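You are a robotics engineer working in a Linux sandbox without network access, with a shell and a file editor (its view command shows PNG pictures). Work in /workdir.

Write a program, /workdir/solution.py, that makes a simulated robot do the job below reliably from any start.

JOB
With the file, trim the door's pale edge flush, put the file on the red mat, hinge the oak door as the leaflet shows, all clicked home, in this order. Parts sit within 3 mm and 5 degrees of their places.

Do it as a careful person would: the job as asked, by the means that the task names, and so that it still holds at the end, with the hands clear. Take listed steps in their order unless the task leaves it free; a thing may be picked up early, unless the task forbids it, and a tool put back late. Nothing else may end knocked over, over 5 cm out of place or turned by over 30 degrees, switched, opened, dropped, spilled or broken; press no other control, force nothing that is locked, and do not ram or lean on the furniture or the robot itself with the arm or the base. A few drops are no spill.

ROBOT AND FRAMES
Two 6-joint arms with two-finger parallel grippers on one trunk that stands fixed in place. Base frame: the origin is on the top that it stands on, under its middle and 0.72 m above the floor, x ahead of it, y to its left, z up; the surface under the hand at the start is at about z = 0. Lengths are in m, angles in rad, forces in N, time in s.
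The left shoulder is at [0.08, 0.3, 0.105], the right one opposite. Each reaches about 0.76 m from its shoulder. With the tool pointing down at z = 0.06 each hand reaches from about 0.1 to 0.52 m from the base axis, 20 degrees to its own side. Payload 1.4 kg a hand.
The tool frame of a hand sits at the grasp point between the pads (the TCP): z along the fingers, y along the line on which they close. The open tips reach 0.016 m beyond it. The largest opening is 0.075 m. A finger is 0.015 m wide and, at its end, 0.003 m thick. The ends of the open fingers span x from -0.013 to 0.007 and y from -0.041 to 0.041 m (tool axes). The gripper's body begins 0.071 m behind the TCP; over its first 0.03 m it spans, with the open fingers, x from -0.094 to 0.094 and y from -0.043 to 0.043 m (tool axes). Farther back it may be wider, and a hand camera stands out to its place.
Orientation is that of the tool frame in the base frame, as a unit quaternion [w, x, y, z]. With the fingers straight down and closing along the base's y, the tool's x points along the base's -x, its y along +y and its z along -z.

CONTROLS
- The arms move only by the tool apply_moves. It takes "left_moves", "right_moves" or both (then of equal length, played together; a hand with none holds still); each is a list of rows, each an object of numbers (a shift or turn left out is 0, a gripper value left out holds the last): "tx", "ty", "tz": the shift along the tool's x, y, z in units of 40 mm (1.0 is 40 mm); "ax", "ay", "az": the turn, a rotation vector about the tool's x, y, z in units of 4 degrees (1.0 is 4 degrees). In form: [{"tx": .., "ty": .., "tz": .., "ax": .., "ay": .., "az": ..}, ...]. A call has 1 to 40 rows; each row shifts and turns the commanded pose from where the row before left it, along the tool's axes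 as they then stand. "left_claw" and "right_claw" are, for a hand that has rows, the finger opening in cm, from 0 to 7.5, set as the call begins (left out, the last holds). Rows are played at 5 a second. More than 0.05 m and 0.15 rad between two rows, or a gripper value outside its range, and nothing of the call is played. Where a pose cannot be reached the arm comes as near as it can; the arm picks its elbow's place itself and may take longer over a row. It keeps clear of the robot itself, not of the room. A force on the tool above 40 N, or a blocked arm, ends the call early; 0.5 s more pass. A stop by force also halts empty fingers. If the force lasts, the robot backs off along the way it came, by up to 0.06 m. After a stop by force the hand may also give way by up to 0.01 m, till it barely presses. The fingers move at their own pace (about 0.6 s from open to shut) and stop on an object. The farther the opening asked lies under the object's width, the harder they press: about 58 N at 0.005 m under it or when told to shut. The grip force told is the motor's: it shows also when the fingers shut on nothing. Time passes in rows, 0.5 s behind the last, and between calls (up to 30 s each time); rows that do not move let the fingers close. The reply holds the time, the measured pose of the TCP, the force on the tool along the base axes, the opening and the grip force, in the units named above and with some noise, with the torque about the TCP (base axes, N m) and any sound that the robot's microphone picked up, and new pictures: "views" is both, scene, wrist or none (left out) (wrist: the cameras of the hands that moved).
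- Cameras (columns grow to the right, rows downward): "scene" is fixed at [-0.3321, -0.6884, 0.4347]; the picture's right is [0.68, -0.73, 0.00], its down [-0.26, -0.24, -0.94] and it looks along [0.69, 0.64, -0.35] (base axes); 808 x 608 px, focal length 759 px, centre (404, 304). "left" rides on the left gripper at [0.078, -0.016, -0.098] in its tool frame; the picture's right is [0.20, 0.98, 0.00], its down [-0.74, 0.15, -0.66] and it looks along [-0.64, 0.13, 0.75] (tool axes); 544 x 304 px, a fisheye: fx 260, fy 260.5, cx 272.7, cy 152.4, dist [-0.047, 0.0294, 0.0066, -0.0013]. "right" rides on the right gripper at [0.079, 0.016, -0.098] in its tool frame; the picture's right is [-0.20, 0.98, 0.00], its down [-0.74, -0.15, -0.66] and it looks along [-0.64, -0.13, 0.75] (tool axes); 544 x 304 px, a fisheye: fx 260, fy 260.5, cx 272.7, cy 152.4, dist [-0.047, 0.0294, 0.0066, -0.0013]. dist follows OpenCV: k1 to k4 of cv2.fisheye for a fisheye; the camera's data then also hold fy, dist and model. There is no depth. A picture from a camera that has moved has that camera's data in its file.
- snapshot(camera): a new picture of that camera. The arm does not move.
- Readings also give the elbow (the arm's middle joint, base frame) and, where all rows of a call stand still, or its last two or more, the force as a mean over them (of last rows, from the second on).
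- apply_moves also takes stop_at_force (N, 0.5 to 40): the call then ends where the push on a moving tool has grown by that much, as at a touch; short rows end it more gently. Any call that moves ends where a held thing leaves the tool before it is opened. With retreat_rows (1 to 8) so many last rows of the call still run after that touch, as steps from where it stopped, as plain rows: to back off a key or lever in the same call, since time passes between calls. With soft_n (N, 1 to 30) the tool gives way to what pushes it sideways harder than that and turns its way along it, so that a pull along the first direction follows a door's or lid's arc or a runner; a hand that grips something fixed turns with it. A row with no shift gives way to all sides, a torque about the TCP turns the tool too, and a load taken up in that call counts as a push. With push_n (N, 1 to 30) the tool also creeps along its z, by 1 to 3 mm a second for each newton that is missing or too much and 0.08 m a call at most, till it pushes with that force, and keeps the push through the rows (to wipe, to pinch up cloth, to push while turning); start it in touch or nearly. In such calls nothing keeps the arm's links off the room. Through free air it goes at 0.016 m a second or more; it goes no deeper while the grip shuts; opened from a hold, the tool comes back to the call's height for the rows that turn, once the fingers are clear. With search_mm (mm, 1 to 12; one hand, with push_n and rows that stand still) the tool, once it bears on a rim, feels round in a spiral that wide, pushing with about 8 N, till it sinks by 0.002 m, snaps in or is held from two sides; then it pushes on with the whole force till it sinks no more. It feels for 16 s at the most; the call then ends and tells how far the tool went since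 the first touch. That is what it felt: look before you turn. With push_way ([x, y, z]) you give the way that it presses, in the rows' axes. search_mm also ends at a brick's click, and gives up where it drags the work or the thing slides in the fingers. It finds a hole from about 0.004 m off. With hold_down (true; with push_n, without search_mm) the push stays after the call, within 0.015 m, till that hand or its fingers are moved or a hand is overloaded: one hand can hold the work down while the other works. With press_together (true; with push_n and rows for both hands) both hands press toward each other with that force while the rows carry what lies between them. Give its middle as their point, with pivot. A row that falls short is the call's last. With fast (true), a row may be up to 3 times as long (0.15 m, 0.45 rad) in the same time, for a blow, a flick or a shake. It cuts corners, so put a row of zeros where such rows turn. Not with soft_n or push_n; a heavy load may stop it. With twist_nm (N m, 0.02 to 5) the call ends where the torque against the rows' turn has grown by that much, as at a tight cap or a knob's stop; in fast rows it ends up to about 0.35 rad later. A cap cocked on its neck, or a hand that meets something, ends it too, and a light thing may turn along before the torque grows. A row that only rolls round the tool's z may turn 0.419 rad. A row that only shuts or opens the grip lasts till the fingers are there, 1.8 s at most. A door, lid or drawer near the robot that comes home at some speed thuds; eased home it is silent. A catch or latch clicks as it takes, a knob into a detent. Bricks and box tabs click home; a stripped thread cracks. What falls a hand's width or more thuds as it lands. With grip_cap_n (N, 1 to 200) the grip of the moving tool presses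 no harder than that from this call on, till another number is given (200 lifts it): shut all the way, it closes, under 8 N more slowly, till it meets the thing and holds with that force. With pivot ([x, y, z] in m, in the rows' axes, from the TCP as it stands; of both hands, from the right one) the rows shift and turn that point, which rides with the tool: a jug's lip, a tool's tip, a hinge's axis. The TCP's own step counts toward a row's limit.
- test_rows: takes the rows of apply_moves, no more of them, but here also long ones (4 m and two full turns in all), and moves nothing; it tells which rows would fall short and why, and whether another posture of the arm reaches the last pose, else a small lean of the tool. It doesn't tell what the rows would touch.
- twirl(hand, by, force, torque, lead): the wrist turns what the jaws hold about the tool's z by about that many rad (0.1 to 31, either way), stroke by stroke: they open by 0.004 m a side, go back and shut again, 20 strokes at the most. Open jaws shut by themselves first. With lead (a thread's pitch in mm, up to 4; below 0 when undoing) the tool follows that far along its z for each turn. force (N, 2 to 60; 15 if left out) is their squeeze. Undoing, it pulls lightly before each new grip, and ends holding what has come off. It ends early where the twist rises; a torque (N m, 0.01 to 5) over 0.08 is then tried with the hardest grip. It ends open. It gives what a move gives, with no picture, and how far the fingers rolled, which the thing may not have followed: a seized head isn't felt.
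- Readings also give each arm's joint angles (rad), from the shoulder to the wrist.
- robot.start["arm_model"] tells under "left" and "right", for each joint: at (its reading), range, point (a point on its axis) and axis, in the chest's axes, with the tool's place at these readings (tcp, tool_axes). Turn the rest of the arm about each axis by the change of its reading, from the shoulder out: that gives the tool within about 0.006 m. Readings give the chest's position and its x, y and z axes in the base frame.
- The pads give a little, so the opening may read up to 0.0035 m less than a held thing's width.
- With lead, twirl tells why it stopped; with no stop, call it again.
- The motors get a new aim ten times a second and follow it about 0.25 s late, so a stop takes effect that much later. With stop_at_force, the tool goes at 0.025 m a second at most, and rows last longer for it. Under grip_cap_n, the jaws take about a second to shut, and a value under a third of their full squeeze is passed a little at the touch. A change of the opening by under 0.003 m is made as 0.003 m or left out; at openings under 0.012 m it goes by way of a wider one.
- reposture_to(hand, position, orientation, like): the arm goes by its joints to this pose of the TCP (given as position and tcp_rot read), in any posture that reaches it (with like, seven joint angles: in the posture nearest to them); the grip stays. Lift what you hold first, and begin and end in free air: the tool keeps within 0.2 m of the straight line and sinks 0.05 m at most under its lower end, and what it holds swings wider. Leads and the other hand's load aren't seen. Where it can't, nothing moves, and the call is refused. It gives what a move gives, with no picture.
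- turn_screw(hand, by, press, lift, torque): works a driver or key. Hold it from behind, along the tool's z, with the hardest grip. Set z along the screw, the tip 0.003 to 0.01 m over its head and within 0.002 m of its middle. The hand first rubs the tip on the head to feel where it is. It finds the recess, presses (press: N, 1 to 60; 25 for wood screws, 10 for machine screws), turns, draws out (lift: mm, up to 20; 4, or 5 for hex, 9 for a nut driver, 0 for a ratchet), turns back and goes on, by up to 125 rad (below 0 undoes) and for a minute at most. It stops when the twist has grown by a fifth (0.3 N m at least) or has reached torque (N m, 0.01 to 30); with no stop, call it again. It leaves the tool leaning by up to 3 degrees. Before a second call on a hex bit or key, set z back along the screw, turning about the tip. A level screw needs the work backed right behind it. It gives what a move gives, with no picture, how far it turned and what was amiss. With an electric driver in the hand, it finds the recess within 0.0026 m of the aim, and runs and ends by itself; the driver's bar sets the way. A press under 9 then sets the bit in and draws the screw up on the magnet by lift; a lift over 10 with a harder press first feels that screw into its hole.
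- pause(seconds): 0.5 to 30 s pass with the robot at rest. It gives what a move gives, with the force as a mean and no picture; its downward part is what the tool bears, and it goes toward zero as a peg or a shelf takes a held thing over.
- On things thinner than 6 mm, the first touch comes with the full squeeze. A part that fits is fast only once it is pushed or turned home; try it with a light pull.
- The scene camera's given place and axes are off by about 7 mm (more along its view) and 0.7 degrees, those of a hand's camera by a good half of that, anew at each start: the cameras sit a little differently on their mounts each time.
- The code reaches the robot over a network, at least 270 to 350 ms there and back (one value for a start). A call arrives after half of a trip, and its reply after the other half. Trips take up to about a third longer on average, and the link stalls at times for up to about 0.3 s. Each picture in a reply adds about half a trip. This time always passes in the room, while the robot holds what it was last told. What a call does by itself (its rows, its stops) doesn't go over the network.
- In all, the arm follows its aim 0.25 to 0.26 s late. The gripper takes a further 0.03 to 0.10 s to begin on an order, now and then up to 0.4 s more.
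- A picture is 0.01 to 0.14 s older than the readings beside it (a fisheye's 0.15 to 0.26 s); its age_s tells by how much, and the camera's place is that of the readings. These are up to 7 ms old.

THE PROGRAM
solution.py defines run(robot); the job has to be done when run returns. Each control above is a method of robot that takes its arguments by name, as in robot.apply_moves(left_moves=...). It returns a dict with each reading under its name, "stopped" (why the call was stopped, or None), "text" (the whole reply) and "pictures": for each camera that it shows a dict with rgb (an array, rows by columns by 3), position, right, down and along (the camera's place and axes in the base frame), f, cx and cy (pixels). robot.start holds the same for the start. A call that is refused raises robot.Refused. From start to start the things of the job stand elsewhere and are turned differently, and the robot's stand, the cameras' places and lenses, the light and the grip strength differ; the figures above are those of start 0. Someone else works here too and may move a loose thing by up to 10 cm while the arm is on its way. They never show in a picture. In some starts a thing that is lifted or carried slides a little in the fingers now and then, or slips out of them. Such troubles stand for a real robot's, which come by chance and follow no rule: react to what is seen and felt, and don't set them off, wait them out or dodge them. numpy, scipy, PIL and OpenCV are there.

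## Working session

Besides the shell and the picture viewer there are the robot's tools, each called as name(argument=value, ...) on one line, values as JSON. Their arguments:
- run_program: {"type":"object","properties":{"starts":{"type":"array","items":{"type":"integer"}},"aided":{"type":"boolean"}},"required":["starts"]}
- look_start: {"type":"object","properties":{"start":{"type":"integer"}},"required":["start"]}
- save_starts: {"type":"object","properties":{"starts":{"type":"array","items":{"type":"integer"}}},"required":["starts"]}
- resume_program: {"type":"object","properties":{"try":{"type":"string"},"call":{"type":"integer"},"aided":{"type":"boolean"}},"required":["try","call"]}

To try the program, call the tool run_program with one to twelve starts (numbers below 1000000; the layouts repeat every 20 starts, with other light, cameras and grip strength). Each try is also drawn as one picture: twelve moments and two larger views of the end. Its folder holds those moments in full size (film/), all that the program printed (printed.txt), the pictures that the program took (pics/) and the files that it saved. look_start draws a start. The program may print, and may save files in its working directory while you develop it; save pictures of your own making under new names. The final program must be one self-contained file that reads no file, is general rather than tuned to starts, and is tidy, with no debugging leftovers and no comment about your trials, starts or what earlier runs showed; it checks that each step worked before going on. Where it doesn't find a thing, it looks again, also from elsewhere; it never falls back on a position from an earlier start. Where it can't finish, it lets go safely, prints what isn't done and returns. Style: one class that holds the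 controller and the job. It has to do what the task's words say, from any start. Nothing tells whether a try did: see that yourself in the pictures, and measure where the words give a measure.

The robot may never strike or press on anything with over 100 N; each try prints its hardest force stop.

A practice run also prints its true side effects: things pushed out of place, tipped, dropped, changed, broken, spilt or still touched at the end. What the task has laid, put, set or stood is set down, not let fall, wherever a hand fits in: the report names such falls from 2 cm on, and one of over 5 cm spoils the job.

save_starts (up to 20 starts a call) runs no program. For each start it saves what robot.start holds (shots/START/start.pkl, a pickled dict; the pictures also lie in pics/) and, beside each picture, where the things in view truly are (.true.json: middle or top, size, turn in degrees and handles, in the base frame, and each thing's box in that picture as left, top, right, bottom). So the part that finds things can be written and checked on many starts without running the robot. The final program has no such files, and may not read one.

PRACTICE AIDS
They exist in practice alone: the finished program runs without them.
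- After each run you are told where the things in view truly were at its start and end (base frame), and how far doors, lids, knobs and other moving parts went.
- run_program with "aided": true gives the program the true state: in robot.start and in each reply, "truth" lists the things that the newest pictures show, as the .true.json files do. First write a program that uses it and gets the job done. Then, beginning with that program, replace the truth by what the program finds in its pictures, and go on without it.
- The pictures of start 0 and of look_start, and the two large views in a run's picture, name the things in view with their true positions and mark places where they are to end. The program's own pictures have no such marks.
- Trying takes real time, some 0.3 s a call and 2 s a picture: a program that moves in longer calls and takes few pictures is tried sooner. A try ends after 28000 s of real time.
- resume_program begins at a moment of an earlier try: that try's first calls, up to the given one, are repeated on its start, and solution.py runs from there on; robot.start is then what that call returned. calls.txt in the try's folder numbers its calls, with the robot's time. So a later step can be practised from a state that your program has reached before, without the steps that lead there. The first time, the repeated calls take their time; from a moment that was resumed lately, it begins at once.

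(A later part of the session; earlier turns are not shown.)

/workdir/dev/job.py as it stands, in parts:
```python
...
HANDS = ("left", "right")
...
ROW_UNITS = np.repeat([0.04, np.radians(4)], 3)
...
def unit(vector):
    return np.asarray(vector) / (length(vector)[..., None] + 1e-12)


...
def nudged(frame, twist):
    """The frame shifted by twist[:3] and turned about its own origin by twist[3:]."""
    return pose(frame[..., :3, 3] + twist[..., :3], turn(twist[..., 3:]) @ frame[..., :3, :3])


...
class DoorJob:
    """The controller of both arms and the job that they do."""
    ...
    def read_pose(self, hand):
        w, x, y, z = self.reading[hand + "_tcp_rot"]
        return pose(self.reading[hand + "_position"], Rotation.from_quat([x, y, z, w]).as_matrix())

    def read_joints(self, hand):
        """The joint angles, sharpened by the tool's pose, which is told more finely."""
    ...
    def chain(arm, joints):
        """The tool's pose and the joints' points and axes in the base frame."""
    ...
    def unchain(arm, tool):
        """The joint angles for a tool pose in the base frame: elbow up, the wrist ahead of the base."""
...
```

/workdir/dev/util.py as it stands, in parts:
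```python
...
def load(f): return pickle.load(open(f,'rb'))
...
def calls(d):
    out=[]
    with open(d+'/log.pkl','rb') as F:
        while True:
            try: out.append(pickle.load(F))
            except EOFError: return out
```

```bash
cd /workdir/runs; awk '$1>=249 && $1<=372' 027_start27/trace.txt | cut -c1-130 | sed 's/agree 0\.[89][0-9] //; s/  */ /g; s/, /,/g' | head -75; awk '$1>=46 && $1<=60' 027_start27/trace.txt | cut -c1-130 | sed 's/  */ /g; s/, /,/g'
```

```text
249 v96 hover hinge [-200,350,11] t0 h13 share 0.29 err [-0.3,-1.2,0.1] t1 y-77.0 moved [-0.1,-0.5,0.0,-0.0,0.0,-0.2]
254 shut miss [-1.1,-1.0,0.3,-0.2,-0.1,0.5] w 0.0157
256 v97 in hand [-0.6,-0.7,0.3] share 0.21 agree 0.70 [27,-84,70] t1 h60 err [-0.9,-1.7,-0.1] t2 y-30.0
258 shake [1.0,-1.2,2.4,-0.5,0.0,-0.1] F [0.7,-0.7,6.9] w 0.0157
260 shake [2.8,-2.5,-7.8,0.2,-0.3,-0.2] F [-0.3,-1.2,2.9] w 0.0157
261 shake [0.5,-2.5,2.4,-0.6,-0.4,-0.3] F [-0.8,-0.1,6.5] w 0.0157
263 v98 in hand [0.0,-0.1,0.1] share 0.23 agree 0.73 [26,-84,64] t1 h60 err [-1.1,-1.4,-0.2] t2 y-30.0
264 v99 in hand [0.0,-0.1,0.1] share 0.24 agree 0.75 [27,-84,67] t0 h60 err [-0.7,-1.4,-0.6] t1 y-30.0
266 shake [1.0,-1.4,-7.7,0.4,-0.2,-0.4] F [0.8,-1.4,4.7] w 0.0157
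267 shake [0.1,-3.3,2.1,-0.6,-0.4,-0.4] F [-0.6,1.6,6.6] w 0.0157
269 v100 in hand [0.2,-0.3,0.0] share 0.23 agree 0.76 [28,-85,70] t0 h60 err [-0.9,-1.3,-0.7] t1 y-30.0
271 shake [-1.5,-2.8,2.9,-1.2,0.3,-0.0] F [-0.2,0.4,8.1] w 0.0157
273 shake [-2.3,-3.0,2.9,-1.1,0.3,-0.2] F [0.2,-1.6,7.9] w 0.0157
275 shake [0.7,-6.0,2.7,-1.7,-0.4,-0.2] F [-1.0,0.0,6.7] w 0.0157
277 v101 in hand [0.1,-0.2,-0.0] share 0.25 agree 0.73 [25,-83,63] t1 h60 err [-1.2,-1.8,-0.0] t1 y-30.0
278 v102 in hand [0.0,-0.1,-0.0] share 0.24 agree 0.70 [26,-83,63] t1 h60 err [-0.6,-1.0,0.0] t1 y-30.0
279 v103 in hand [0.1,-0.1,0.1] share 0.25 agree 0.74 [28,-84,66] t0 h60 err [-0.7,-1.1,0.7] t1 y-30.0
281 shake [0.6,-1.3,-6.7,0.4,0.2,-0.3] F [0.2,-0.8,4.1] w 0.0157
282 shake [-0.4,-3.7,3.4,-0.8,-0.0,-0.6] F [-0.6,0.8,8.4] w 0.0157
284 v104 in hand [0.0,-0.1,0.0] share 0.26 agree 0.78 [30,-86,68] t0 h60 err [-0.7,-0.8,-0.0] t1 y-30.0
286 shake [-0.2,-2.0,3.3,-0.9,-0.0,0.0] F [0.1,-0.2,9.3] w 0.0157
288 shake [-2.5,-4.4,3.6,-1.2,0.3,-0.3] F [-0.3,0.3,7.7] w 0.0157
290 shake [-0.4,-4.6,3.6,-1.7,0.5,-0.0] F [1.1,0.2,9.0] w 0.0157
292 v105 in hand [0.1,-0.0,0.1] share 0.25 agree 0.76 [28,-82,63] t1 h60 err [-0.6,-1.2,0.5] t1 y-30.0
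293 v106 in hand [0.0,-0.1,-0.0] share 0.25 agree 0.74 [27,-84,66] t0 h60 err [-1.5,-1.7,0.6] t1 y-30.0
295 shake [0.7,-1.3,-6.9,0.4,-0.3,-0.3] F [-0.7,-0.4,3.5] w 0.0157
296 shake [0.1,-4.0,3.8,-0.7,-0.4,-0.1] F [0.6,-0.7,8.5] w 0.0157
298 v107 in hand [-0.1,-0.5,-0.0] share 0.25 [26,-82,63] t1 h75 err [-0.7,-0.2,0.1] t1 y-15.0
299 v108 in hand [0.1,-0.2,0.1] share 0.26 [27,-85,64] t1 h75 err [-0.6,-0.2,0.5] t1 y-15.0
300 v109 in hand [0.0,-0.1,-0.1] share 0.25 [29,-86,70] t1 h75 err [-0.6,-0.4,0.9] t1 y-15.0
302 shake [1.4,-0.1,-6.9,0.5,0.2,-0.0] F [0.3,-1.6,4.3] w 0.0157
303 shake [0.4,-2.3,3.4,-0.5,-0.1,0.0] F [0.2,0.6,8.5] w 0.0157
305 v110 in hand [0.0,0.0,0.0] share 0.26 [26,-86,65] t1 h75 err [0.4,0.4,0.3] t1 y-15.0
306 v111 in hand [0.0,-0.1,0.0] share 0.26 [27,-84,63] t1 h75 err [0.2,0.6,-0.3] t1 y-15.0
307 v112 in hand [0.0,-0.0,0.0] share 0.25 [27,-84,66] t0 h75 err [0.4,-0.2,-0.3] t1 y-15.0
309 shake [1.1,-0.3,-7.5,0.5,0.0,0.1] F [-0.8,-1.2,1.5] w 0.0157
310 shake [0.5,-1.4,3.3,-0.5,-0.3,0.0] F [-0.7,-0.4,6.1] w 0.0157
312 v113 in hand [0.0,-0.2,-0.0] share 0.25 [29,-84,70] t0 h75 err [-0.7,-1.0,0.5] t1 y-15.0
314 shake [1.2,-0.5,-6.8,0.4,-0.3,0.0] F [0.7,-0.7,4.6] w 0.0157
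315 shake [0.5,-2.2,4.2,-0.6,-0.5,-0.2] F [0.2,0.0,7.8] w 0.0157
317 v114 in hand [0.3,0.2,0.0] share 0.26 [28,84,64] t1 h60 err [0.1,0.1,0.8] t1 y-31.0
318 v115 in hand [0.0,0.0,0.0] share 0.28 [26,85,64] t1 h60 err [-0.6,-0.3,0.7] t1 y-30.0
319 v116 in hand [-0.0,-0.0,0.1] share 0.28 [28,86,67] t0 h60 err [-0.2,0.2,0.4] t1 y-30.0
321 shake [1.9,-0.1,-7.0,0.8,-0.4,-0.2] F [-0.8,-2.7,0.9] w 0.0157
322 shake [1.1,-2.1,1.9,-0.2,-0.4,-0.3] F [0.3,0.0,5.6] w 0.0157
327 v118 examine hinge [27,85,50] t0 h60 share 0.36 err [-0.0,-0.2,-0.2] t0 y-30.0
327 PLAN hinge [27,85,50] t0 h60 c 1.0 left g 0 y60 p12 s-0 -> [28,-85,50] t0 h0 y-0 p12 s0 final
328 v119 hover hinge [28,86,50] t0 h60 share 0.28 err [0.3,0.6,-0.2] t0 y-30.0 moved [0.3,0.8,0.0,0.0,-0.0,0.1]
333 shut miss [0.2,-0.3,0.0,-0.1,-0.0,-0.2] w 0.0155
335 v120 in hand [0.2,0.0,0.5] share 0.25 [27,-86,70] t0 h0 err [0.2,-0.8,0.7] t0 y-90.0
337 shake [1.5,-0.2,-8.1,0.4,0.0,0.1] F [0.5,-0.7,3.1] w 0.0155
338 shake [1.3,-1.1,1.7,-0.4,-0.4,-0.1] F [1.4,-1.5,6.9] w 0.0155
341 PLAN hinge [-119,234,18] t0 h0 c 3.1 left g 1 y0 p-4 s0 -> [28,85,50] t0 h0 y-0 p-4 s0 final
342 v121 hover hinge [-119,234,18] t0 h-0 share 0.24 err [0.5,-0.9,0.5] t0 y-90.0 moved [0.4,-0.2,0.0,0.0,-0.0,-0.4]
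347 shut miss [0.8,-0.0,0.5,-0.1,-0.3,-0.1] w 0.0155
349 v122 in hand [0.0,-0.7,0.6] share 0.28 [27,84,68] t1 h-0 err [-0.8,-0.9,0.3] t0 y-90.0
351 shake [1.1,-0.1,-8.4,0.3,0.4,0.1] F [-0.1,0.4,3.4] w 0.0155
352 shake [0.1,-0.6,1.9,-0.1,-0.2,0.2] F [1.3,0.4,7.2] w 0.0155
355 PLAN pin [1,299,17] t0 h-59 c 0.8 left g 1 y16 p12 s-0 -> [18,-109,53] t0 h-60 y-60 p12 s0 final
356 v123 hover pin [1,299,17] t0 h16 share 0.38 err [0.5,-0.7,-0.9] t0 y-90.0 moved [-0.2,-0.1,0.0,0.0,0.0,0.0]
361 shut miss [0.1,0.1,-0.1,0.1,-0.2,0.1] w 0.0112
363 v124 in hand [-0.6,-1.0,-0.8] share -0.06 agree 0.67 [15,-108,70] t0 h-60 err [-0.6,3.1,-0.1] t0 y-167.0
364 v125 in hand [-0.4,-0.2,-0.1] share -0.05 [17,-113,72] t0 h-60 err [-0.9,-1.4,-0.9] t0 y-166.0
365 look v126 agree 0.67 twist [-0.7,2.9,0.6]
365 v126 in hand [-0.3,-0.1,1.1] share -0.07 agree 0.67 [18,-107,72] t1 h-60 err [-0.8,3.2,-0.9] t1 y-166.0
365 yaw -0.085 4.0
367 shake [1.3,-3.0,0.3,-0.7,-0.1,0.1] F [-0.1,-0.6,8.1] w 0.0112
369 shake [-2.5,-7.3,-2.6,-1.3,0.8,-0.1] F [-0.9,0.4,5.9] w 0.0112
370 shake [2.9,-5.7,0.2,-1.0,-0.6,-0.2] F [0.4,-0.9,6.4] w 0.0111
371 push 9 [3.1,-6.6,9.3,-0.3,0.1,-0.2] F [-0.3,-0.2,8.2] w 0.0111
372 push 13 [2.7,-7.7,10.5,-0.3,-0.0,-0.3] F [0.1,0.2,13.0] w 0.0111
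49 shut miss [0.1,0.4,0.2,0.1,-0.1,0.0] w 0.0225
50 stretch [-0.14 -0.09] 50.0 0.75
51 v36 in hand [0.0,0.0,0.0] share -1.00 agree 0.90 [-142,-114,65] t4 h51 err [-50.5,-60.6,-4.1] t3 y50.0
52 v37 in hand [0.0,0.0,0.0] share -1.00 agree 0.87 [-142,-115,65] t3 h50 err [-51.9,-59.6,-3.2] t2 y49.0
53 v38 in hand [0.0,0.0,0.0] share -1.00 agree 0.92 [-140,-112,70] t4 h50 err [-51.7,-60.0,-3.8] t3 y49.0
56 stroked [2.5,1.9,1.9,-0.2,-0.7,-0.3] F [-1.2,1.5,6.1] w 0.0225
58 stroked [2.2,-0.3,2.2,-0.1,-0.7,-0.6] F [-0.7,1.4,5.2] w 0.0225
60 stroked [1.3,0.6,2.2,0.1,-0.7,-0.5] F [-0.3,1.3,4.8] w 0.0225
```

```bash
cd /workdir/dev; cat > t33.py <<'E'
from util import *
import sys
d=sys.argv[1]; L=calls(d); ck=load(d+'/ck_trim.pkl'); arms=ck['arms']; st=ck['robot'][1]
j=DoorJob.__new__(DoorJob); j.arms=arms; j.reading=st
cmd={h:j.read_pose(h) for h in HANDS}; prev={h:j.read_joints(h) for h in HANDS}; out=[]
for n,name,k,o in L:
    j.reading=o
    for h in HANDS:
        if h+'_moves' not in k: continue
        qs=[]
        for r in k[h+'_moves']:
            t=np.array([r.get(a,0) for a in ("tx","ty","tz","ax","ay","az")])*ROW_UNITS; cmd[h]=cmd[h]@nudged(np.eye(4),t); qs.append(j.unchain(arms[h],cmd[h]))
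        if o['stopped']: cmd[h]=j.read_pose(h)
        q=j.read_joints(h); out.append((n,h,np.array(qs),prev[h],q,o[h+'_force'],o[h+'_grip_width'])); prev[h]=q
pickle.dump(out,open('aims.pkl','wb'))
for n,h,qs,p,q,F,w in out:
    if int(sys.argv[2])<=n<=int(sys.argv[3]): print(n,h[0],len(qs),'moved',np.round(np.degrees(q-p),1),'e',np.round(np.degrees(qs[-1]-q),2),F)
E
python t33.py ../runs/027_start26 231 270
```

```text
231 r 26 moved [-33.2  -9.7   8.1  -2.1 -22.3 -80.1] e [-1.31  1.65  0.38 -0.73 -1.07 -2.08] [0.4, 0.1, -0.3]
232 r 14 moved [ -3.5  32.  -29.2   7.1  14.8  38.9] e [-0.33  1.41 -0.46 -0.8   0.15 -0.65] [0.1, 0.6, 0.1]
233 l 15 moved [ 39.4 -22.3  42.5 -38.4   4.4  19.2] e [-0.23 -0.05  0.32  0.01  0.07 -0.16] [0.3, 0.8, 1.1]
234 l 4 moved [-0.5  1.6  5.6 -7.4  0.  -0.4] e [-0.61 -0.27  0.68 -0.18 -0.32 -0.69] [0.4, -0.5, 1.0]
235 l 1 moved [-0.4 -0.3  0.4 -0.5 -0.2 -0.7] e [-0.45 -0.92  0.61 -0.17 -0.33 -0.44] [1.0, -0.2, 1.4]
236 l 5 moved [ 0.  -0.4  0.3 -0.2  0.   0.1] e [-0.47 -0.54  0.35  0.06 -0.34 -0.51] [-0.1, -0.5, 0.1]
237 l 4 moved [-0.  -1.7 -4.2  5.3 -0.  -0. ] e [-0.49 -0.65 -0.54  0.6  -0.33 -0.54] [-1.1, 1.2, -1.3]
238 l 28 moved [ 37.   72.9 -94.7  29.   13.   34.8] e [ 0.23 -1.97  1.7  -0.75  0.34  0.28] [0.5, -2.3, -0.5]
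239 l 3 moved [-1.1  2.7 -7.9  4.6 -1.8 -0.3] e [-0.01 -0.85  2.37 -0.94 -0.01 -0.08] [-1.0, 0.6, -1.1]
240 l 3 moved [-0.1  0.9  1.5 -0.3  0.2  0.1] e [-0.01 -0.89  1.66 -0.85  0.3   0.29] [0.2, -0.9, 1.1]
241 l 1 moved [ 0.3 -0.9  1.6 -1.2 -0.1  0.1] e [ 0.33 -1.5   2.52 -1.61 -0.33  0.25] [2.1, -0.9, 2.1]
242 l 12 moved [ 0.2  0.7 -0.7 -0.4  0.7 -0.3] e [ 0.13  1.07  3.93 -0.67 -0.56  0.35] [0.7, -0.8, 8.0]
243 l 40 moved [ 0.5 -0.7  3.6 -2.  -1.   0.6] e [ 0.62 -0.32  2.16  1.83 -2.88  0.34] [2.0, -0.6, 1.4]
244 l 16 moved [-0.3  0.3 -0.4  0.3  0.  -0. ] e [ 0.16  0.33  2.91  0.19  0.45 -0.07] [-1.6, 1.9, 2.4]
245 l 22 moved [-0.3 -1.   2.1 -1.6 -0.4 -0.2] e [-0.    1.51  3.05 -0.66  0.75 -0.09] [-1.1, 0.0, 7.4]
246 l 12 moved [-0.   0.4 -4.5  2.9 -0.4  0.2] e [ 0.17 -0.19 -0.27  0.49  0.29 -0.11] [-0.7, 1.8, -0.9]
247 l 38 moved [-0.1  3.3 -5.   3.7  0.6 -0.2] e [ 0.12 -3.73  4.53 -2.64  0.56  0.23] [1.8, -1.2, -1.0]
248 l 3 moved [ 0.5 -3.9  5.3 -3.   0.8  0.2] e [ 0.35 -2.82  3.06 -1.97  0.47  0.14] [0.4, 0.0, -0.5]
249 l 1 moved [ 0.1 -1.7  5.1 -3.8 -0.1 -0.1] e [ 0.24 -1.84  1.27 -0.57  0.15 -0.19] [-0.5, 0.7, -1.1]
250 l 12 moved [ 0.   2.  -1.4  0.9  0.4  0.3] e [ 0.05 -0.37  2.12  0.81  0.14 -0.34] [1.2, -1.0, 3.7]
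251 l 22 moved [-0.1 -1.8  3.6 -2.7 -0.5 -0.2] e [ 0.14  0.73  2.31  0.4   0.59 -0.23] [-0.5, 0.0, 4.7]
252 l 12 moved [-0.  -0.3 -5.8  4.3  0.   0.2] e [ 0.15 -0.94  1.47 -0.7   0.22 -0.16] [-1.1, 0.8, -1.8]
253 l 5 moved [ 0.1  1.7 -0.5  1.2  0.3 -0.1] e [ 0.15 -2.53  1.27 -0.86  0.35 -0.21] [2.9, -2.0, -0.4]
254 l 3 moved [-0.2 -0.  -1.6  0.3 -0.1  0. ] e [ 0.03 -1.72  2.01 -1.04 -0.01 -0.39] [-1.5, 1.1, -2.4]
255 l 3 moved [-0.  -0.1  1.7 -0.9 -0.1 -0.3] e [ 0.01 -1.33  1.37 -0.7   0.04 -0.2 ] [-0.2, 0.6, -0.3]
256 l 1 moved [ 0.2 -0.5  3.1 -2.5  0.3  0.3] e [-0.12 -2.33  1.89 -0.77  0.08 -0.08] [2.8, -2.8, -0.7]
257 l 12 moved [ 0.   1.  -0.3  0.2 -0.1  0.1] e [ 0.07 -0.35  2.83  0.32  0.34 -0.36] [2.0, -1.9, 3.8]
258 l 22 moved [-0.2 -1.6  3.3 -2.5 -0.3 -0.5] e [ 0.06  0.88  2.82 -0.08  0.56 -0.07] [-1.6, 0.2, 3.8]
259 l 12 moved [-0.1 -0.2 -5.5  4.  -0.1 -0.1] e [ 0.13 -0.55  0.94 -0.36  0.29 -0.11] [-1.4, 1.4, -1.3]
260 l 5 moved [-0.1  2.5 -2.3  2.   0.5  0.1] e [-0.02 -2.96  2.57 -1.57  0.18  0.15] [0.9, -2.3, -0.7]
261 l 3 moved [ 0.2 -0.9  0.2 -0.6 -0.2  0.1] e [ 0.31 -2.68  2.63 -1.43 -0.01  0.08] [1.2, -0.6, -0.5]
262 l 3 moved [ 0.1 -0.1  1.2 -0.9  0.  -0. ] e [ 0.35 -1.69  1.7  -0.55 -0.06 -0.08] [-0.1, -1.4, -0.8]
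263 l 1 moved [ 0.1 -0.5  2.5 -1.5 -0.1  0.1] e [ 0.22 -2.7   2.55 -1.12 -0.04 -0.23] [2.2, -2.7, -1.2]
264 l 12 moved [-0.1  0.6  0.9 -0.7  0.1  0.2] e [ 0.17 -0.34  2.57  0.59  0.33 -0.32] [0.2, 0.0, 2.9]
265 l 22 moved [ 0.  -1.7  3.4 -2.6  0.  -0.2] e [ 0.08  0.59  3.14  0.03  0.3  -0.12] [0.4, -0.5, 5.8]
266 l 12 moved [ 0.   0.1 -6.   4.4 -0.2 -0. ] e [ 0.12 -1.23  2.02 -0.92  0.33 -0.09] [-0.6, 0.3, -1.5]
267 l 5 moved [-0.3  1.3 -1.   1.4  0.2 -0.4] e [ 0.03 -2.79  2.95 -1.69  0.2   0.08] [2.1, -2.9, 1.4]
268 l 1 moved [-0.2 -1.6  4.3 -3.6 -0.1  0.2] e [-0.04 -2.2   2.25 -1.23 -0.13  0.2 ] [0.6, -1.5, 0.4]
269 l 12 moved [ 0.1  0.2  0.   0.9 -0.  -0.1] e [ 0.08  0.77  2.77 -0.77  0.38  0.14] [-1.4, 1.7, 4.5]
270 l 40 moved [ 0.3  1.9 -2.3  0.7 -1.1  0.4] e [ 0.62 -0.87  2.66  0.83 -1.78  0.19] [2.2, 0.1, -0.3]
```

```bash
cd /workdir/dev; cat > t34.py <<'E'
from util import *
import os
D=[]
for d in ('027_start26','027_start27'):
    os.system(f'python t33.py ../runs/{d} 0 0'); out=load('aims.pkl'); arms=load(f'../runs/{d}/ck_trim.pkl')['arms']; last={}
    for n,h,qs,p,q,F,w in out:
        allq=np.vstack([last.get(h,p)[None],qs]); last[h]=qs[-1]
        if d.endswith('26') and n>385: continue
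        dq=np.diff(allq,axis=0); side=np.zeros(6); speed=np.zeros(6)
        for k in range(6):
            nz=np.flatnonzero(np.abs(dq[:,k])>1e-4)
            if len(nz):
                s=np.sign(dq[nz[-1],k]); i=nz[-1]; tot=0
                while i>=0 and dq[i,k]*s>-1e-4: tot+=dq[i,k]; i-=1
                side[k]=np.degrees(tot); speed[k]=np.degrees(dq[nz[-1],k])
        nz=np.flatnonzero(np.abs(dq).max(1)>1e-6)
        D.append((n,h,len(qs),w,q,np.degrees(qs[-1]-q),side,speed,len(qs)-1-(nz[-1] if len(nz) else 0),np.array(F),arms[h],qs[-1],d))
pickle.dump(D,open('D.pkl','wb'))
free=[x for x in D if x[3]>.07 and x[2]>3]
print(len(free))
for k in range(6):
    s=''
    for lo,hi in ((.3,1),(1,3),(3,8),(8,200)):
        e=np.array([x[5][k]*np.sign(x[6][k]) for x in free if lo<abs(x[6][k])<=hi and x[4][2]>1.1]); s+=' | %3d %5.2f sd %.2f'%(len(e),np.median(e),1.48*np.median(abs(e-np.median(e)))) if len(e) else ' | -'
    e=[np.median([x[5][k] for x in free if x[6][k]*sg>2 and x[4][2]>1.1]) for sg in (1,-1)]
    print(k,s,np.round(e,2))
print('cartesian error (mm) for stretched arm, empty hand')
for x in [x for x in free if x[4][2]<1.0][:14]:
    arm=x[10]; T=DoorJob.chain(arm,x[4])[0]; A=DoorJob.chain(arm,x[11])[0]; u=unit((T[:3,3]-arm.points[0])*(1,1,0)); d=(A-T)[:3,3]*1e3
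    print(x[0],x[1],'q3 %.2f'%x[4][2],'e',x[5][:4],'side',np.round(x[6][:4],1),'rad %.1f z %.1f'%(d@u,d[2]))
E
python t34.py
```

```text
189
0  |   5  0.16 sd 0.32 |   2  0.27 sd 0.09 |  47  0.19 sd 0.16 | 100  0.13 sd 0.31 [ 0.16 -0.17]
1  |   8  0.13 sd 0.42 |  48  0.56 sd 0.28 |  28  0.33 sd 0.21 |  87  0.33 sd 0.41 [ 0.7 -0.3]
2  | - |  43  0.43 sd 0.81 |  44  0.29 sd 0.56 |  87  0.32 sd 0.36 [ 0.18 -0.95]
3  |  13  0.12 sd 0.83 |  43  0.17 sd 0.44 |  68  0.20 sd 0.45 |  46  0.28 sd 0.27 [ 0.4  -0.12]
4  |  12  0.19 sd 0.21 |  13  0.19 sd 0.20 |  95  0.24 sd 0.20 |  39  0.43 sd 0.25 [ 0.23 -0.36]
5  |   4 -0.06 sd 0.36 |   7  0.09 sd 0.16 |   1  0.30 sd 0.00 | 135  0.29 sd 0.39 [ 0.31 -0.25]
cartesian error (mm) for stretched arm, empty hand
14 right q3 0.96 e [ 0.05  0.98  0.08 -0.05] side [104.4  -0.1   2.3 -39. ] rad -0.3 z -9.4
276 left q3 0.92 e [-0.13 -1.59  1.05 -0.24] side [ 0.  -9.6 17.3 -6. ] rad -2.7 z 7.7
42 left q3 0.95 e [ 0.31  0.59 -0.59  0.43] side [13.1  4.7 -7.3  3.6] rad 0.4 z -2.0
120 left q3 0.89 e [ 0.18  0.32  0.12 -0.01] side [13.1  4.9 -7.6  3.9] rad -0.2 z -3.3
152 left q3 0.89 e [ 0.12  0.21  0.31 -0.18] side [13.   4.4 -7.5  3.8] rad -0.0 z -3.2
184 left q3 0.88 e [ 0.16 -0.27  1.21 -0.52] side [13.   5.1 -7.5  4. ] rad -1.7 z -3.6
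216 left q3 0.89 e [ 0.23  0.46 -0.35  0.43] side [13.   5.4 -8.9  4.1] rad -0.4 z -2.4
248 left q3 0.91 e [ 0.29  0.62 -0.45  0.53] side [13.   5.  -7.9  4. ] rad -0.4 z -3.2
```

```bash
cd /workdir; wc -l dev/src/*.py; cat dev/src/00_head.py dev/src/40_arms.py dev/src/45_moves.py
```

```text
   64 dev/src/00_head.py
  115 dev/src/10_geometry.py
  163 dev/src/20_pictures.py
  355 dev/src/30_shapes.py
  131 dev/src/40_arms.py
   80 dev/src/45_moves.py
  118 dev/src/47_room.py
  128 dev/src/50_sight.py
  141 dev/src/60_parts.py
  215 dev/src/70_handling.py
  178 dev/src/80_job.py
 1688 total
"""Files the oak door's edge band flush, puts the file back and fits hinges, pins and covers.

All places are in the board's frame: its origin lies on the table under the board's middle,
x points away from the robot and y to its left. Lengths are in m.
"""
import re
from types import SimpleNamespace as Record

import cv2
import numpy as np
from scipy.spatial.transform import Rotation

HANDS = ("left", "right")
EX, EY, EZ = np.eye(3)
ROW_UNITS = np.repeat([0.04, np.radians(4)], 3)

# The job board and what is fixed on it.
BOARD_HALF, BOARD_TOP = (0.175, 0.43), 0.018
MAT_Y, MAT_HALF, MAT_TOP = -0.305, (0.17, 0.118), 0.0205
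DOOR_X, DOOR_HALF, DOOR_TOP = -0.05, (0.1, 0.15), 0.05
CUP_X, CUP_Y, CUP_RADIUS = 0.0275, 0.085, 0.0176
HOLE_X, HOLE_Y, HOLE_RADIUS = 0.018, 0.024, 0.00255
HOLDERS = {"hinge": ((-0.12, 0.235), (-0.12, 0.335)),
           "pin": ((0, 0.21), (0, 0.255), (0, 0.3), (0, 0.345)),
           "cover": ((0.075, 0.235), (0.075, 0.285))}
BOARD_BOX = ((-0.175, -0.43, 0), (0.175, 0.43, BOARD_TOP))
DOOR_BOX = ((-0.15, -0.15, 0.032), (0.05, 0.15, DOOR_TOP))
EDGE_X = DOOR_X - DOOR_HALF[0]

# Where the hands look for loose things: first, and then if something is still missing.
NEAR_SPOTS = ((-0.2, -0.04), (-0.2, 0.15), (-0.2, 0.33), (-0.12, 0.46), (0.04, 0.46), (-0.04, 0.28))
FAR_SPOTS = ((0.08, 0.3), (0.06, 0.58), (-0.12, 0.58), (-0.3, 0.14), (-0.07, 0.08), (0.1, 0.08), (0.1, -0.12),
             (-0.07, -0.12), (-0.22, -0.2), (-0.05, -0.32), (-0.2, -0.45))

# Level places where a part can be set down to take it anew.
RESTING_SPOTS = ((-0.09, 0.09), (-0.09, 0), (-0.09, -0.09), (-0.04, 0.04), (-0.055, 0.2), (-0.05, 0.29), (-0.045, 0.385),
                 (0.05, 0.385), (-0.125, 0.285))

# Maps of heights cover this part of the table, a cell for each millimetre.
MAP_CORNER, MAP_SIZE = np.array([-0.55, -0.75]), (1000, 1600)

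# On a hinge, from its cup's middle at the flange's underside: the flange's top and the cover's slot.
FLANGE_TOP, SLOT_X, ARM_TOP = 0.003, 0.0392, 0.022

# On the file, from its middle towards its tip: where it is held, and where its weight acts.
FILE_GRIP, FILE_BALANCE = -0.045, -0.035

# The gripper in the tool frame: sections (z, x from, x to, thickness) of a finger, and the
# corner of the fingertips that the hand's camera sees.
FINGER = ((0.016, -0.003, 0.006, 0.003), (-0.005, -0.02, 0.006, 0.008), (-0.043, -0.054, 0.006, 0.027),
          (-0.072, -0.085, 0.006, 0.016))
TIP = np.array([0.006, 0.0, 0.016])

# How much wider than a part the fingers open, and the ways in which a held part can shift and turn.
FINGER_ROOM, IN_FINGERS = 0.009, np.array([1, 0, 1, 0, 1, 0])

# The joints: the masses that they carry (kg), their motors' stiffness (N m / rad), the sag of the middle
# four that readings miss (rad / N m), how far friction lets them trail their aim, and half the first one's play.
LINK_MASSES = np.array([1.47, 0.98, 0.47, 0.4, 0.6])
STIFFNESS = np.array([80.0, 80.0, 80.0, 10.0, 10.0, 10.0])
SAG = np.array([0.001, 0.0027, 0.014, 0.03])
TRAIL = np.radians([0.18, 0.5, 0.5, 0.22, 0.27, 0.22])
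PLAY = np.radians(0.12)


class DoorJob:
    """The controller of both arms and the job that they do."""

    def __init__(self, robot):
        self.robot = robot
        self.reading = robot.start
        self.random = np.random.default_rng(0)
        self.board = np.eye(4)
        self.arms = {hand: self.make_arm(hand) for hand in HANDS}
        for hand, arm in self.arms.items():
            arm.aim = self.read_joints(hand)
        self.shapes, self.gripper, self.floor = make_shapes(), make_gripper(), make_floor()
        self.parts, self.shunned = [], []

    # ------------------------------------------------------------------ the arms

    def make_arm(self, hand):
        """An arm's nominal chain with all joints at zero, and the errors that pictures will tell.

        They are: its base's shift (3), joint offsets (6), joint sag (4), the camera's turn (3), its base's lean (2).
        """
        start = self.robot.start
        model, used = start["arm_model"][hand], [0, 1, 3, 4, 5, 6]
        chest = pose(start["chest position"], squared_up(np.array(start["chest axes"]).T))
        spread = np.r_[0.02, 0.02, 0.002, [0.03, 0.02, 0.03, 0.03, 0.03, 0.03], 0.4 * SAG, [0.007] * 3, 0.005, 0.008]
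        arm = Record(used=used, limits=np.array(model["range"])[used],
                     points=apply(chest, np.array(model["point"])[used]),
                     axes=unit(np.array(model["axis"])[used]) @ chest[:3, :3].T,
                     tool=chest @ pose(model["tcp"], squared_up(np.array(model["tool_axes"]).T)),
                     mount=inverse(self.read_pose(hand)) @ make_view(start["pictures"][hand]).frame,
                     errors=np.r_[np.zeros(9), SAG, np.zeros(4), -0.015], doubt=np.diag(spread ** 2),
                     local=np.eye(4), play=0.0, strain=0.0, tips=[], sighted=False, parked=False, held=None)
        arm.tool, arm.points, arm.axes = self.chain(arm, -np.array(model["at"])[used])
        return arm

    def read_pose(self, hand):
        w, x, y, z = self.reading[hand + "_tcp_rot"]
        return pose(self.reading[hand + "_position"], Rotation.from_quat([x, y, z, w]).as_matrix())

    def read_joints(self, hand):
        """The joint angles, sharpened by the tool's pose, which is told more finely."""
        arm = self.arms[hand]
        joints = np.array(self.reading[hand + "_joint angles"])[arm.used]
        tool, points, axes = self.chain(arm, joints)
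        slopes = np.vstack([np.cross(axes, tool[:3, 3] - points).T / 1e-4, axes.T / 1e-3, np.eye(6) / 1e-3])
        miss = twist_between(tool, self.read_pose(hand)) / np.repeat([1e-4, 1e-3], 3)
        return joints + np.linalg.lstsq(slopes, np.r_[miss, np.zeros(6)], rcond=None)[0]

    def opening(self, hand):
        return self.reading[hand + "_grip_width"]

    @staticmethod
    def chain(arm, joints):
        """The tool's pose and the joints' points and axes in the base frame."""
        rotations = turn(arm.axes * joints[..., None])
        frames = pose(arm.points - (rotations @ arm.points[..., None])[..., 0], rotations)
        for i in range(1, 6):
            frames[..., i, :, :] = frames[..., i - 1, :, :] @ frames[..., i, :, :]
        points, axes = ((frames[..., :3, :3] @ vectors[..., None])[..., 0] for vectors in (arm.points, arm.axes))
        return frames[..., 5, :, :] @ arm.tool, points + frames[..., :3, 3], axes

    @staticmethod
    def unchain(arm, tool):
        """The joint angles for a tool pose in the base frame: elbow up, the wrist ahead of the base."""
        base, shoulder, elbow, hand = arm.points[:4]
        wrist = np.array([arm.points[5, 0], base[1], arm.points[5, 2]])
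        motion, mirror = tool @ inverse(arm.tool), np.diag([1, np.sign(base[1]), 1])
        way = (apply(motion, wrist) - base) @ mirror
        bearing = np.arctan2(way[..., 1], way[..., 0])
        rest = turn_about(EZ, -np.degrees(bearing)) @ mirror @ motion[..., :3, :3] @ mirror
        pitch = np.arctan2(-rest[..., 0, 1], -rest[..., 2, 1]) % (2 * np.pi)
        out = np.hypot(way[..., 0], way[..., 1]) + base[0] - shoulder[0] - length(wrist - hand) * np.sin(pitch)
        up = way[..., 2] + base[2] - shoulder[2] - length(wrist - hand) * np.cos(pitch)
        upper, fore = length(elbow - shoulder), length(hand - elbow)
        bend = np.arccos(np.clip((out ** 2 + up ** 2 - upper ** 2 - fore ** 2) / (2 * upper * fore), -1, 1))
        lean = np.arctan2(out, up) - np.arctan2(fore * np.sin(bend), upper + fore * np.cos(bend))
        bend = bend - np.arctan2(hand[0] - elbow[0], hand[2] - elbow[2])
        return np.stack([-bearing, lean, bend, pitch - lean - bend, np.arccos(np.clip(rest[..., 1, 1], -1, 1)),
                         np.arctan2(-rest[..., 1, 0], rest[..., 1, 2])], -1)

    def loads(self, arm, joints):
        """Gravity's torque on each joint."""
        tool, points, axes = self.chain(arm, joints)
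        ends = np.concatenate([points[..., 2:5, :], points[..., 4:, :]], -2)
        ends[..., 4, :] += 0.04 * tool[..., :3, 2]
        carried = np.triu(np.ones((6, 5)), -1) * LINK_MASSES
        levers = carried @ (points[..., 1:, :] + ends) / 2 - carried.sum(1)[:, None] * points
        return -9.81 * (axes[..., 0] * levers[..., 1] - axes[..., 1] * levers[..., 0])

    def true_chain(self, hand, joints):
        """Like chain, but with the arm's errors, in the board's frame."""
        arm = self.arms[hand]
        bent = joints + arm.errors[3:9] + np.r_[0, arm.errors[9:13], 0] * self.loads(arm, joints)
        tool, points, axes = self.chain(arm, bent + np.eye(6)[0] * arm.play)
        frame = self.base_frame(hand)
        return frame @ tool, apply(frame, points), axes @ frame[:3, :3].T

    def base_frame(self, hand):
        arm = self.arms[hand]
        lean = pose(arm.points[0], turn(np.r_[arm.errors[16:], 0])) @ pose(-arm.points[0])
        return shifted(inverse(self.board) @ lean, arm.errors[:3])

    def foot(self, hand):
        """Where the arm stands on the table."""
        return apply(self.base_frame(hand), self.arms[hand].points[0]) * (1, 1, 0)

    def tool(self, hand):
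        """Where the tool truly is: the arm's model, and what the last picture added to it."""
        arm = self.arms[hand]
        return self.true_chain(hand, self.read_joints(hand) - arm.strain)[0] @ arm.local

    def mount(self, hand):
        arm = self.arms[hand]
        return pose(TIP, turn(arm.errors[13:16])) @ pose(-TIP) @ arm.mount

    def solve(self, hand, target, rounds=3):
        """The joint readings that bring the tool to target; slack tells whether the arm can take them."""
        arm, back = self.arms[hand], inverse(self.base_frame(hand))
        wanted = self.unchain(arm, back @ target @ inverse(arm.local))
        joints = wanted - arm.errors[3:9]
        for _ in range(rounds):
            change = wanted - self.unchain(arm, back @ self.true_chain(hand, joints)[0])
            joints = joints + np.clip(change, -0.05, 0.05) * (wanted[..., 2:3] > 0.3)
        return joints

    def slack(self, hand, joints):
        """The angle left to the nearest joint limit, or to a stretched elbow."""
        limits = self.arms[hand].limits
        return np.minimum(np.minimum(joints - limits[:, 0], limits[:, 1] - joints).min(-1), joints[..., 2] - 0.4)

    # ------------------------------------------------------------------ moves

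    def send(self, hand, aims, step, rest=0, claw=None, picture=False, **options):
        """Leads the arm's aim through these joint angles; tells whether all rows ran."""
        arm = self.arms[hand]
        poses = [self.chain(arm, arm.aim)[0]]
        for arm.aim in aims:
            twist = twist_between(poses[-1], self.chain(arm, arm.aim)[0])
            count = int(np.ceil(max(length(twist[:3]) / step, length(twist[3:]) / 0.14, 1e-6)))
            poses += list(nudged(poses[-1], np.outer(np.arange(1, count + 1) / count, twist)))
        poses = np.array(poses + poses[-1:] * rest)
        twists = twist_between(np.eye(4), inverse(poses[:-1]) @ poses[1:])
        rows = [dict(zip(("tx", "ty", "tz", "ax", "ay", "az"), row)) for row in (twists / ROW_UNITS).round(5).tolist()]
        if claw is not None:
            options[hand + "_claw"] = float(np.clip(claw * 100, 0, 7.5))
        for first in range(0, len(rows), 40):
            views = "wrist" if picture and first + 40 >= len(rows) else "none"
            before = self.read_joints(hand)
            self.reading = self.robot.apply_moves(**{hand + "_moves": rows[first:first + 40]}, views=views, **options)
            arm.play = np.clip(arm.play + before[0] - self.read_joints(hand)[0], -PLAY, PLAY)
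            short = re.search(r"\(row (\d+):.*?short by ([\d.]+) m and ([\d.]+) rad", self.reading["text"])
            if self.reading["stopped"]:
                arm.aim = self.read_joints(hand)
                return False
            if short:
                row = first + int(short[1]) - 1
                sizes = length(twists[row].reshape(2, 3))
                missed = min(np.max(np.array(short.groups()[1:], float) / (sizes + 1e-4)), 1)
                arm.aim = self.unchain(arm, poses[row] @ nudged(np.eye(4), twists[row] * (1 - missed)))
                return False
        return True

    def follow(self, hand, path, step, **options):
        """Takes the arm through free air along these joint readings, leading each joint by its friction."""
        arm, here, aims = self.arms[hand], self.read_joints(hand), []
        side, play = np.clip((arm.aim - here) / TRAIL, -1, 1), arm.play
        for there in path:
            share = np.clip((there - here) / np.radians(0.1), -1, 1)
            side, play = side * (1 - abs(share)) + share, play * (1 - abs(share[0])) - share[0] * PLAY
            aims.append(there + side * TRAIL + np.eye(6)[0] * (arm.play - play))
            here = there
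        done, arm.strain = self.send(hand, aims, step, **options), 0.0
        here = self.read_joints(hand)
        arm.aim = here + np.clip(arm.aim - here, -TRAIL, TRAIL)
        return done

    def move(self, hand, *targets, step=0.03, **options):
        """Straight moves from target to target."""
        path = self.solve(hand, np.array(targets))
        return self.slack(hand, path).min() > 0 and self.follow(hand, path, step, **options)

    def swing(self, hand, *stations, **options):
        """A move by the joints, through the joint readings of stations."""
        path, here = [], self.read_joints(hand)
        for there in stations:
            count = int(np.ceil(max(np.abs(there - here).max() / 0.09, 1)))
            path += list(np.linspace(here, there, count + 1)[1:])
            here = there
        return self.follow(hand, path, 0.045, **options)

    def press(self, hand, spot, targets, forces, **options):
        """A row for each tool pose and force: the joints' give makes that force at the tool's spot."""
        joints = self.solve(hand, targets)
        if self.slack(hand, joints).min() < 0:
            return False
        _, points, axes = self.true_chain(hand, joints)
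        torques = np.cross(axes, apply(targets, spot)[..., None, :] - points) @ np.asarray(forces)[..., None]
        torques = torques.reshape(-1, 6)
        strains = torques * np.r_[0, SAG, 0]
        self.arms[hand].strain = strains[-1]
        return self.send(hand, joints + torques / STIFFNESS + strains, 0.03, **options)

    def settle(self, hand, target, within=0.0005, tries=5):
        """Works the tool to target against the joints' friction; tells by how much it misses."""
        for attempt in range(tries + 1):
            miss = twist_between(self.tool(hand), target)
            off = max(length(miss[:3]), 0.04 * length(miss[3:]))
            if off < within or attempt == tries or not self.move(hand, target):
                return off
```

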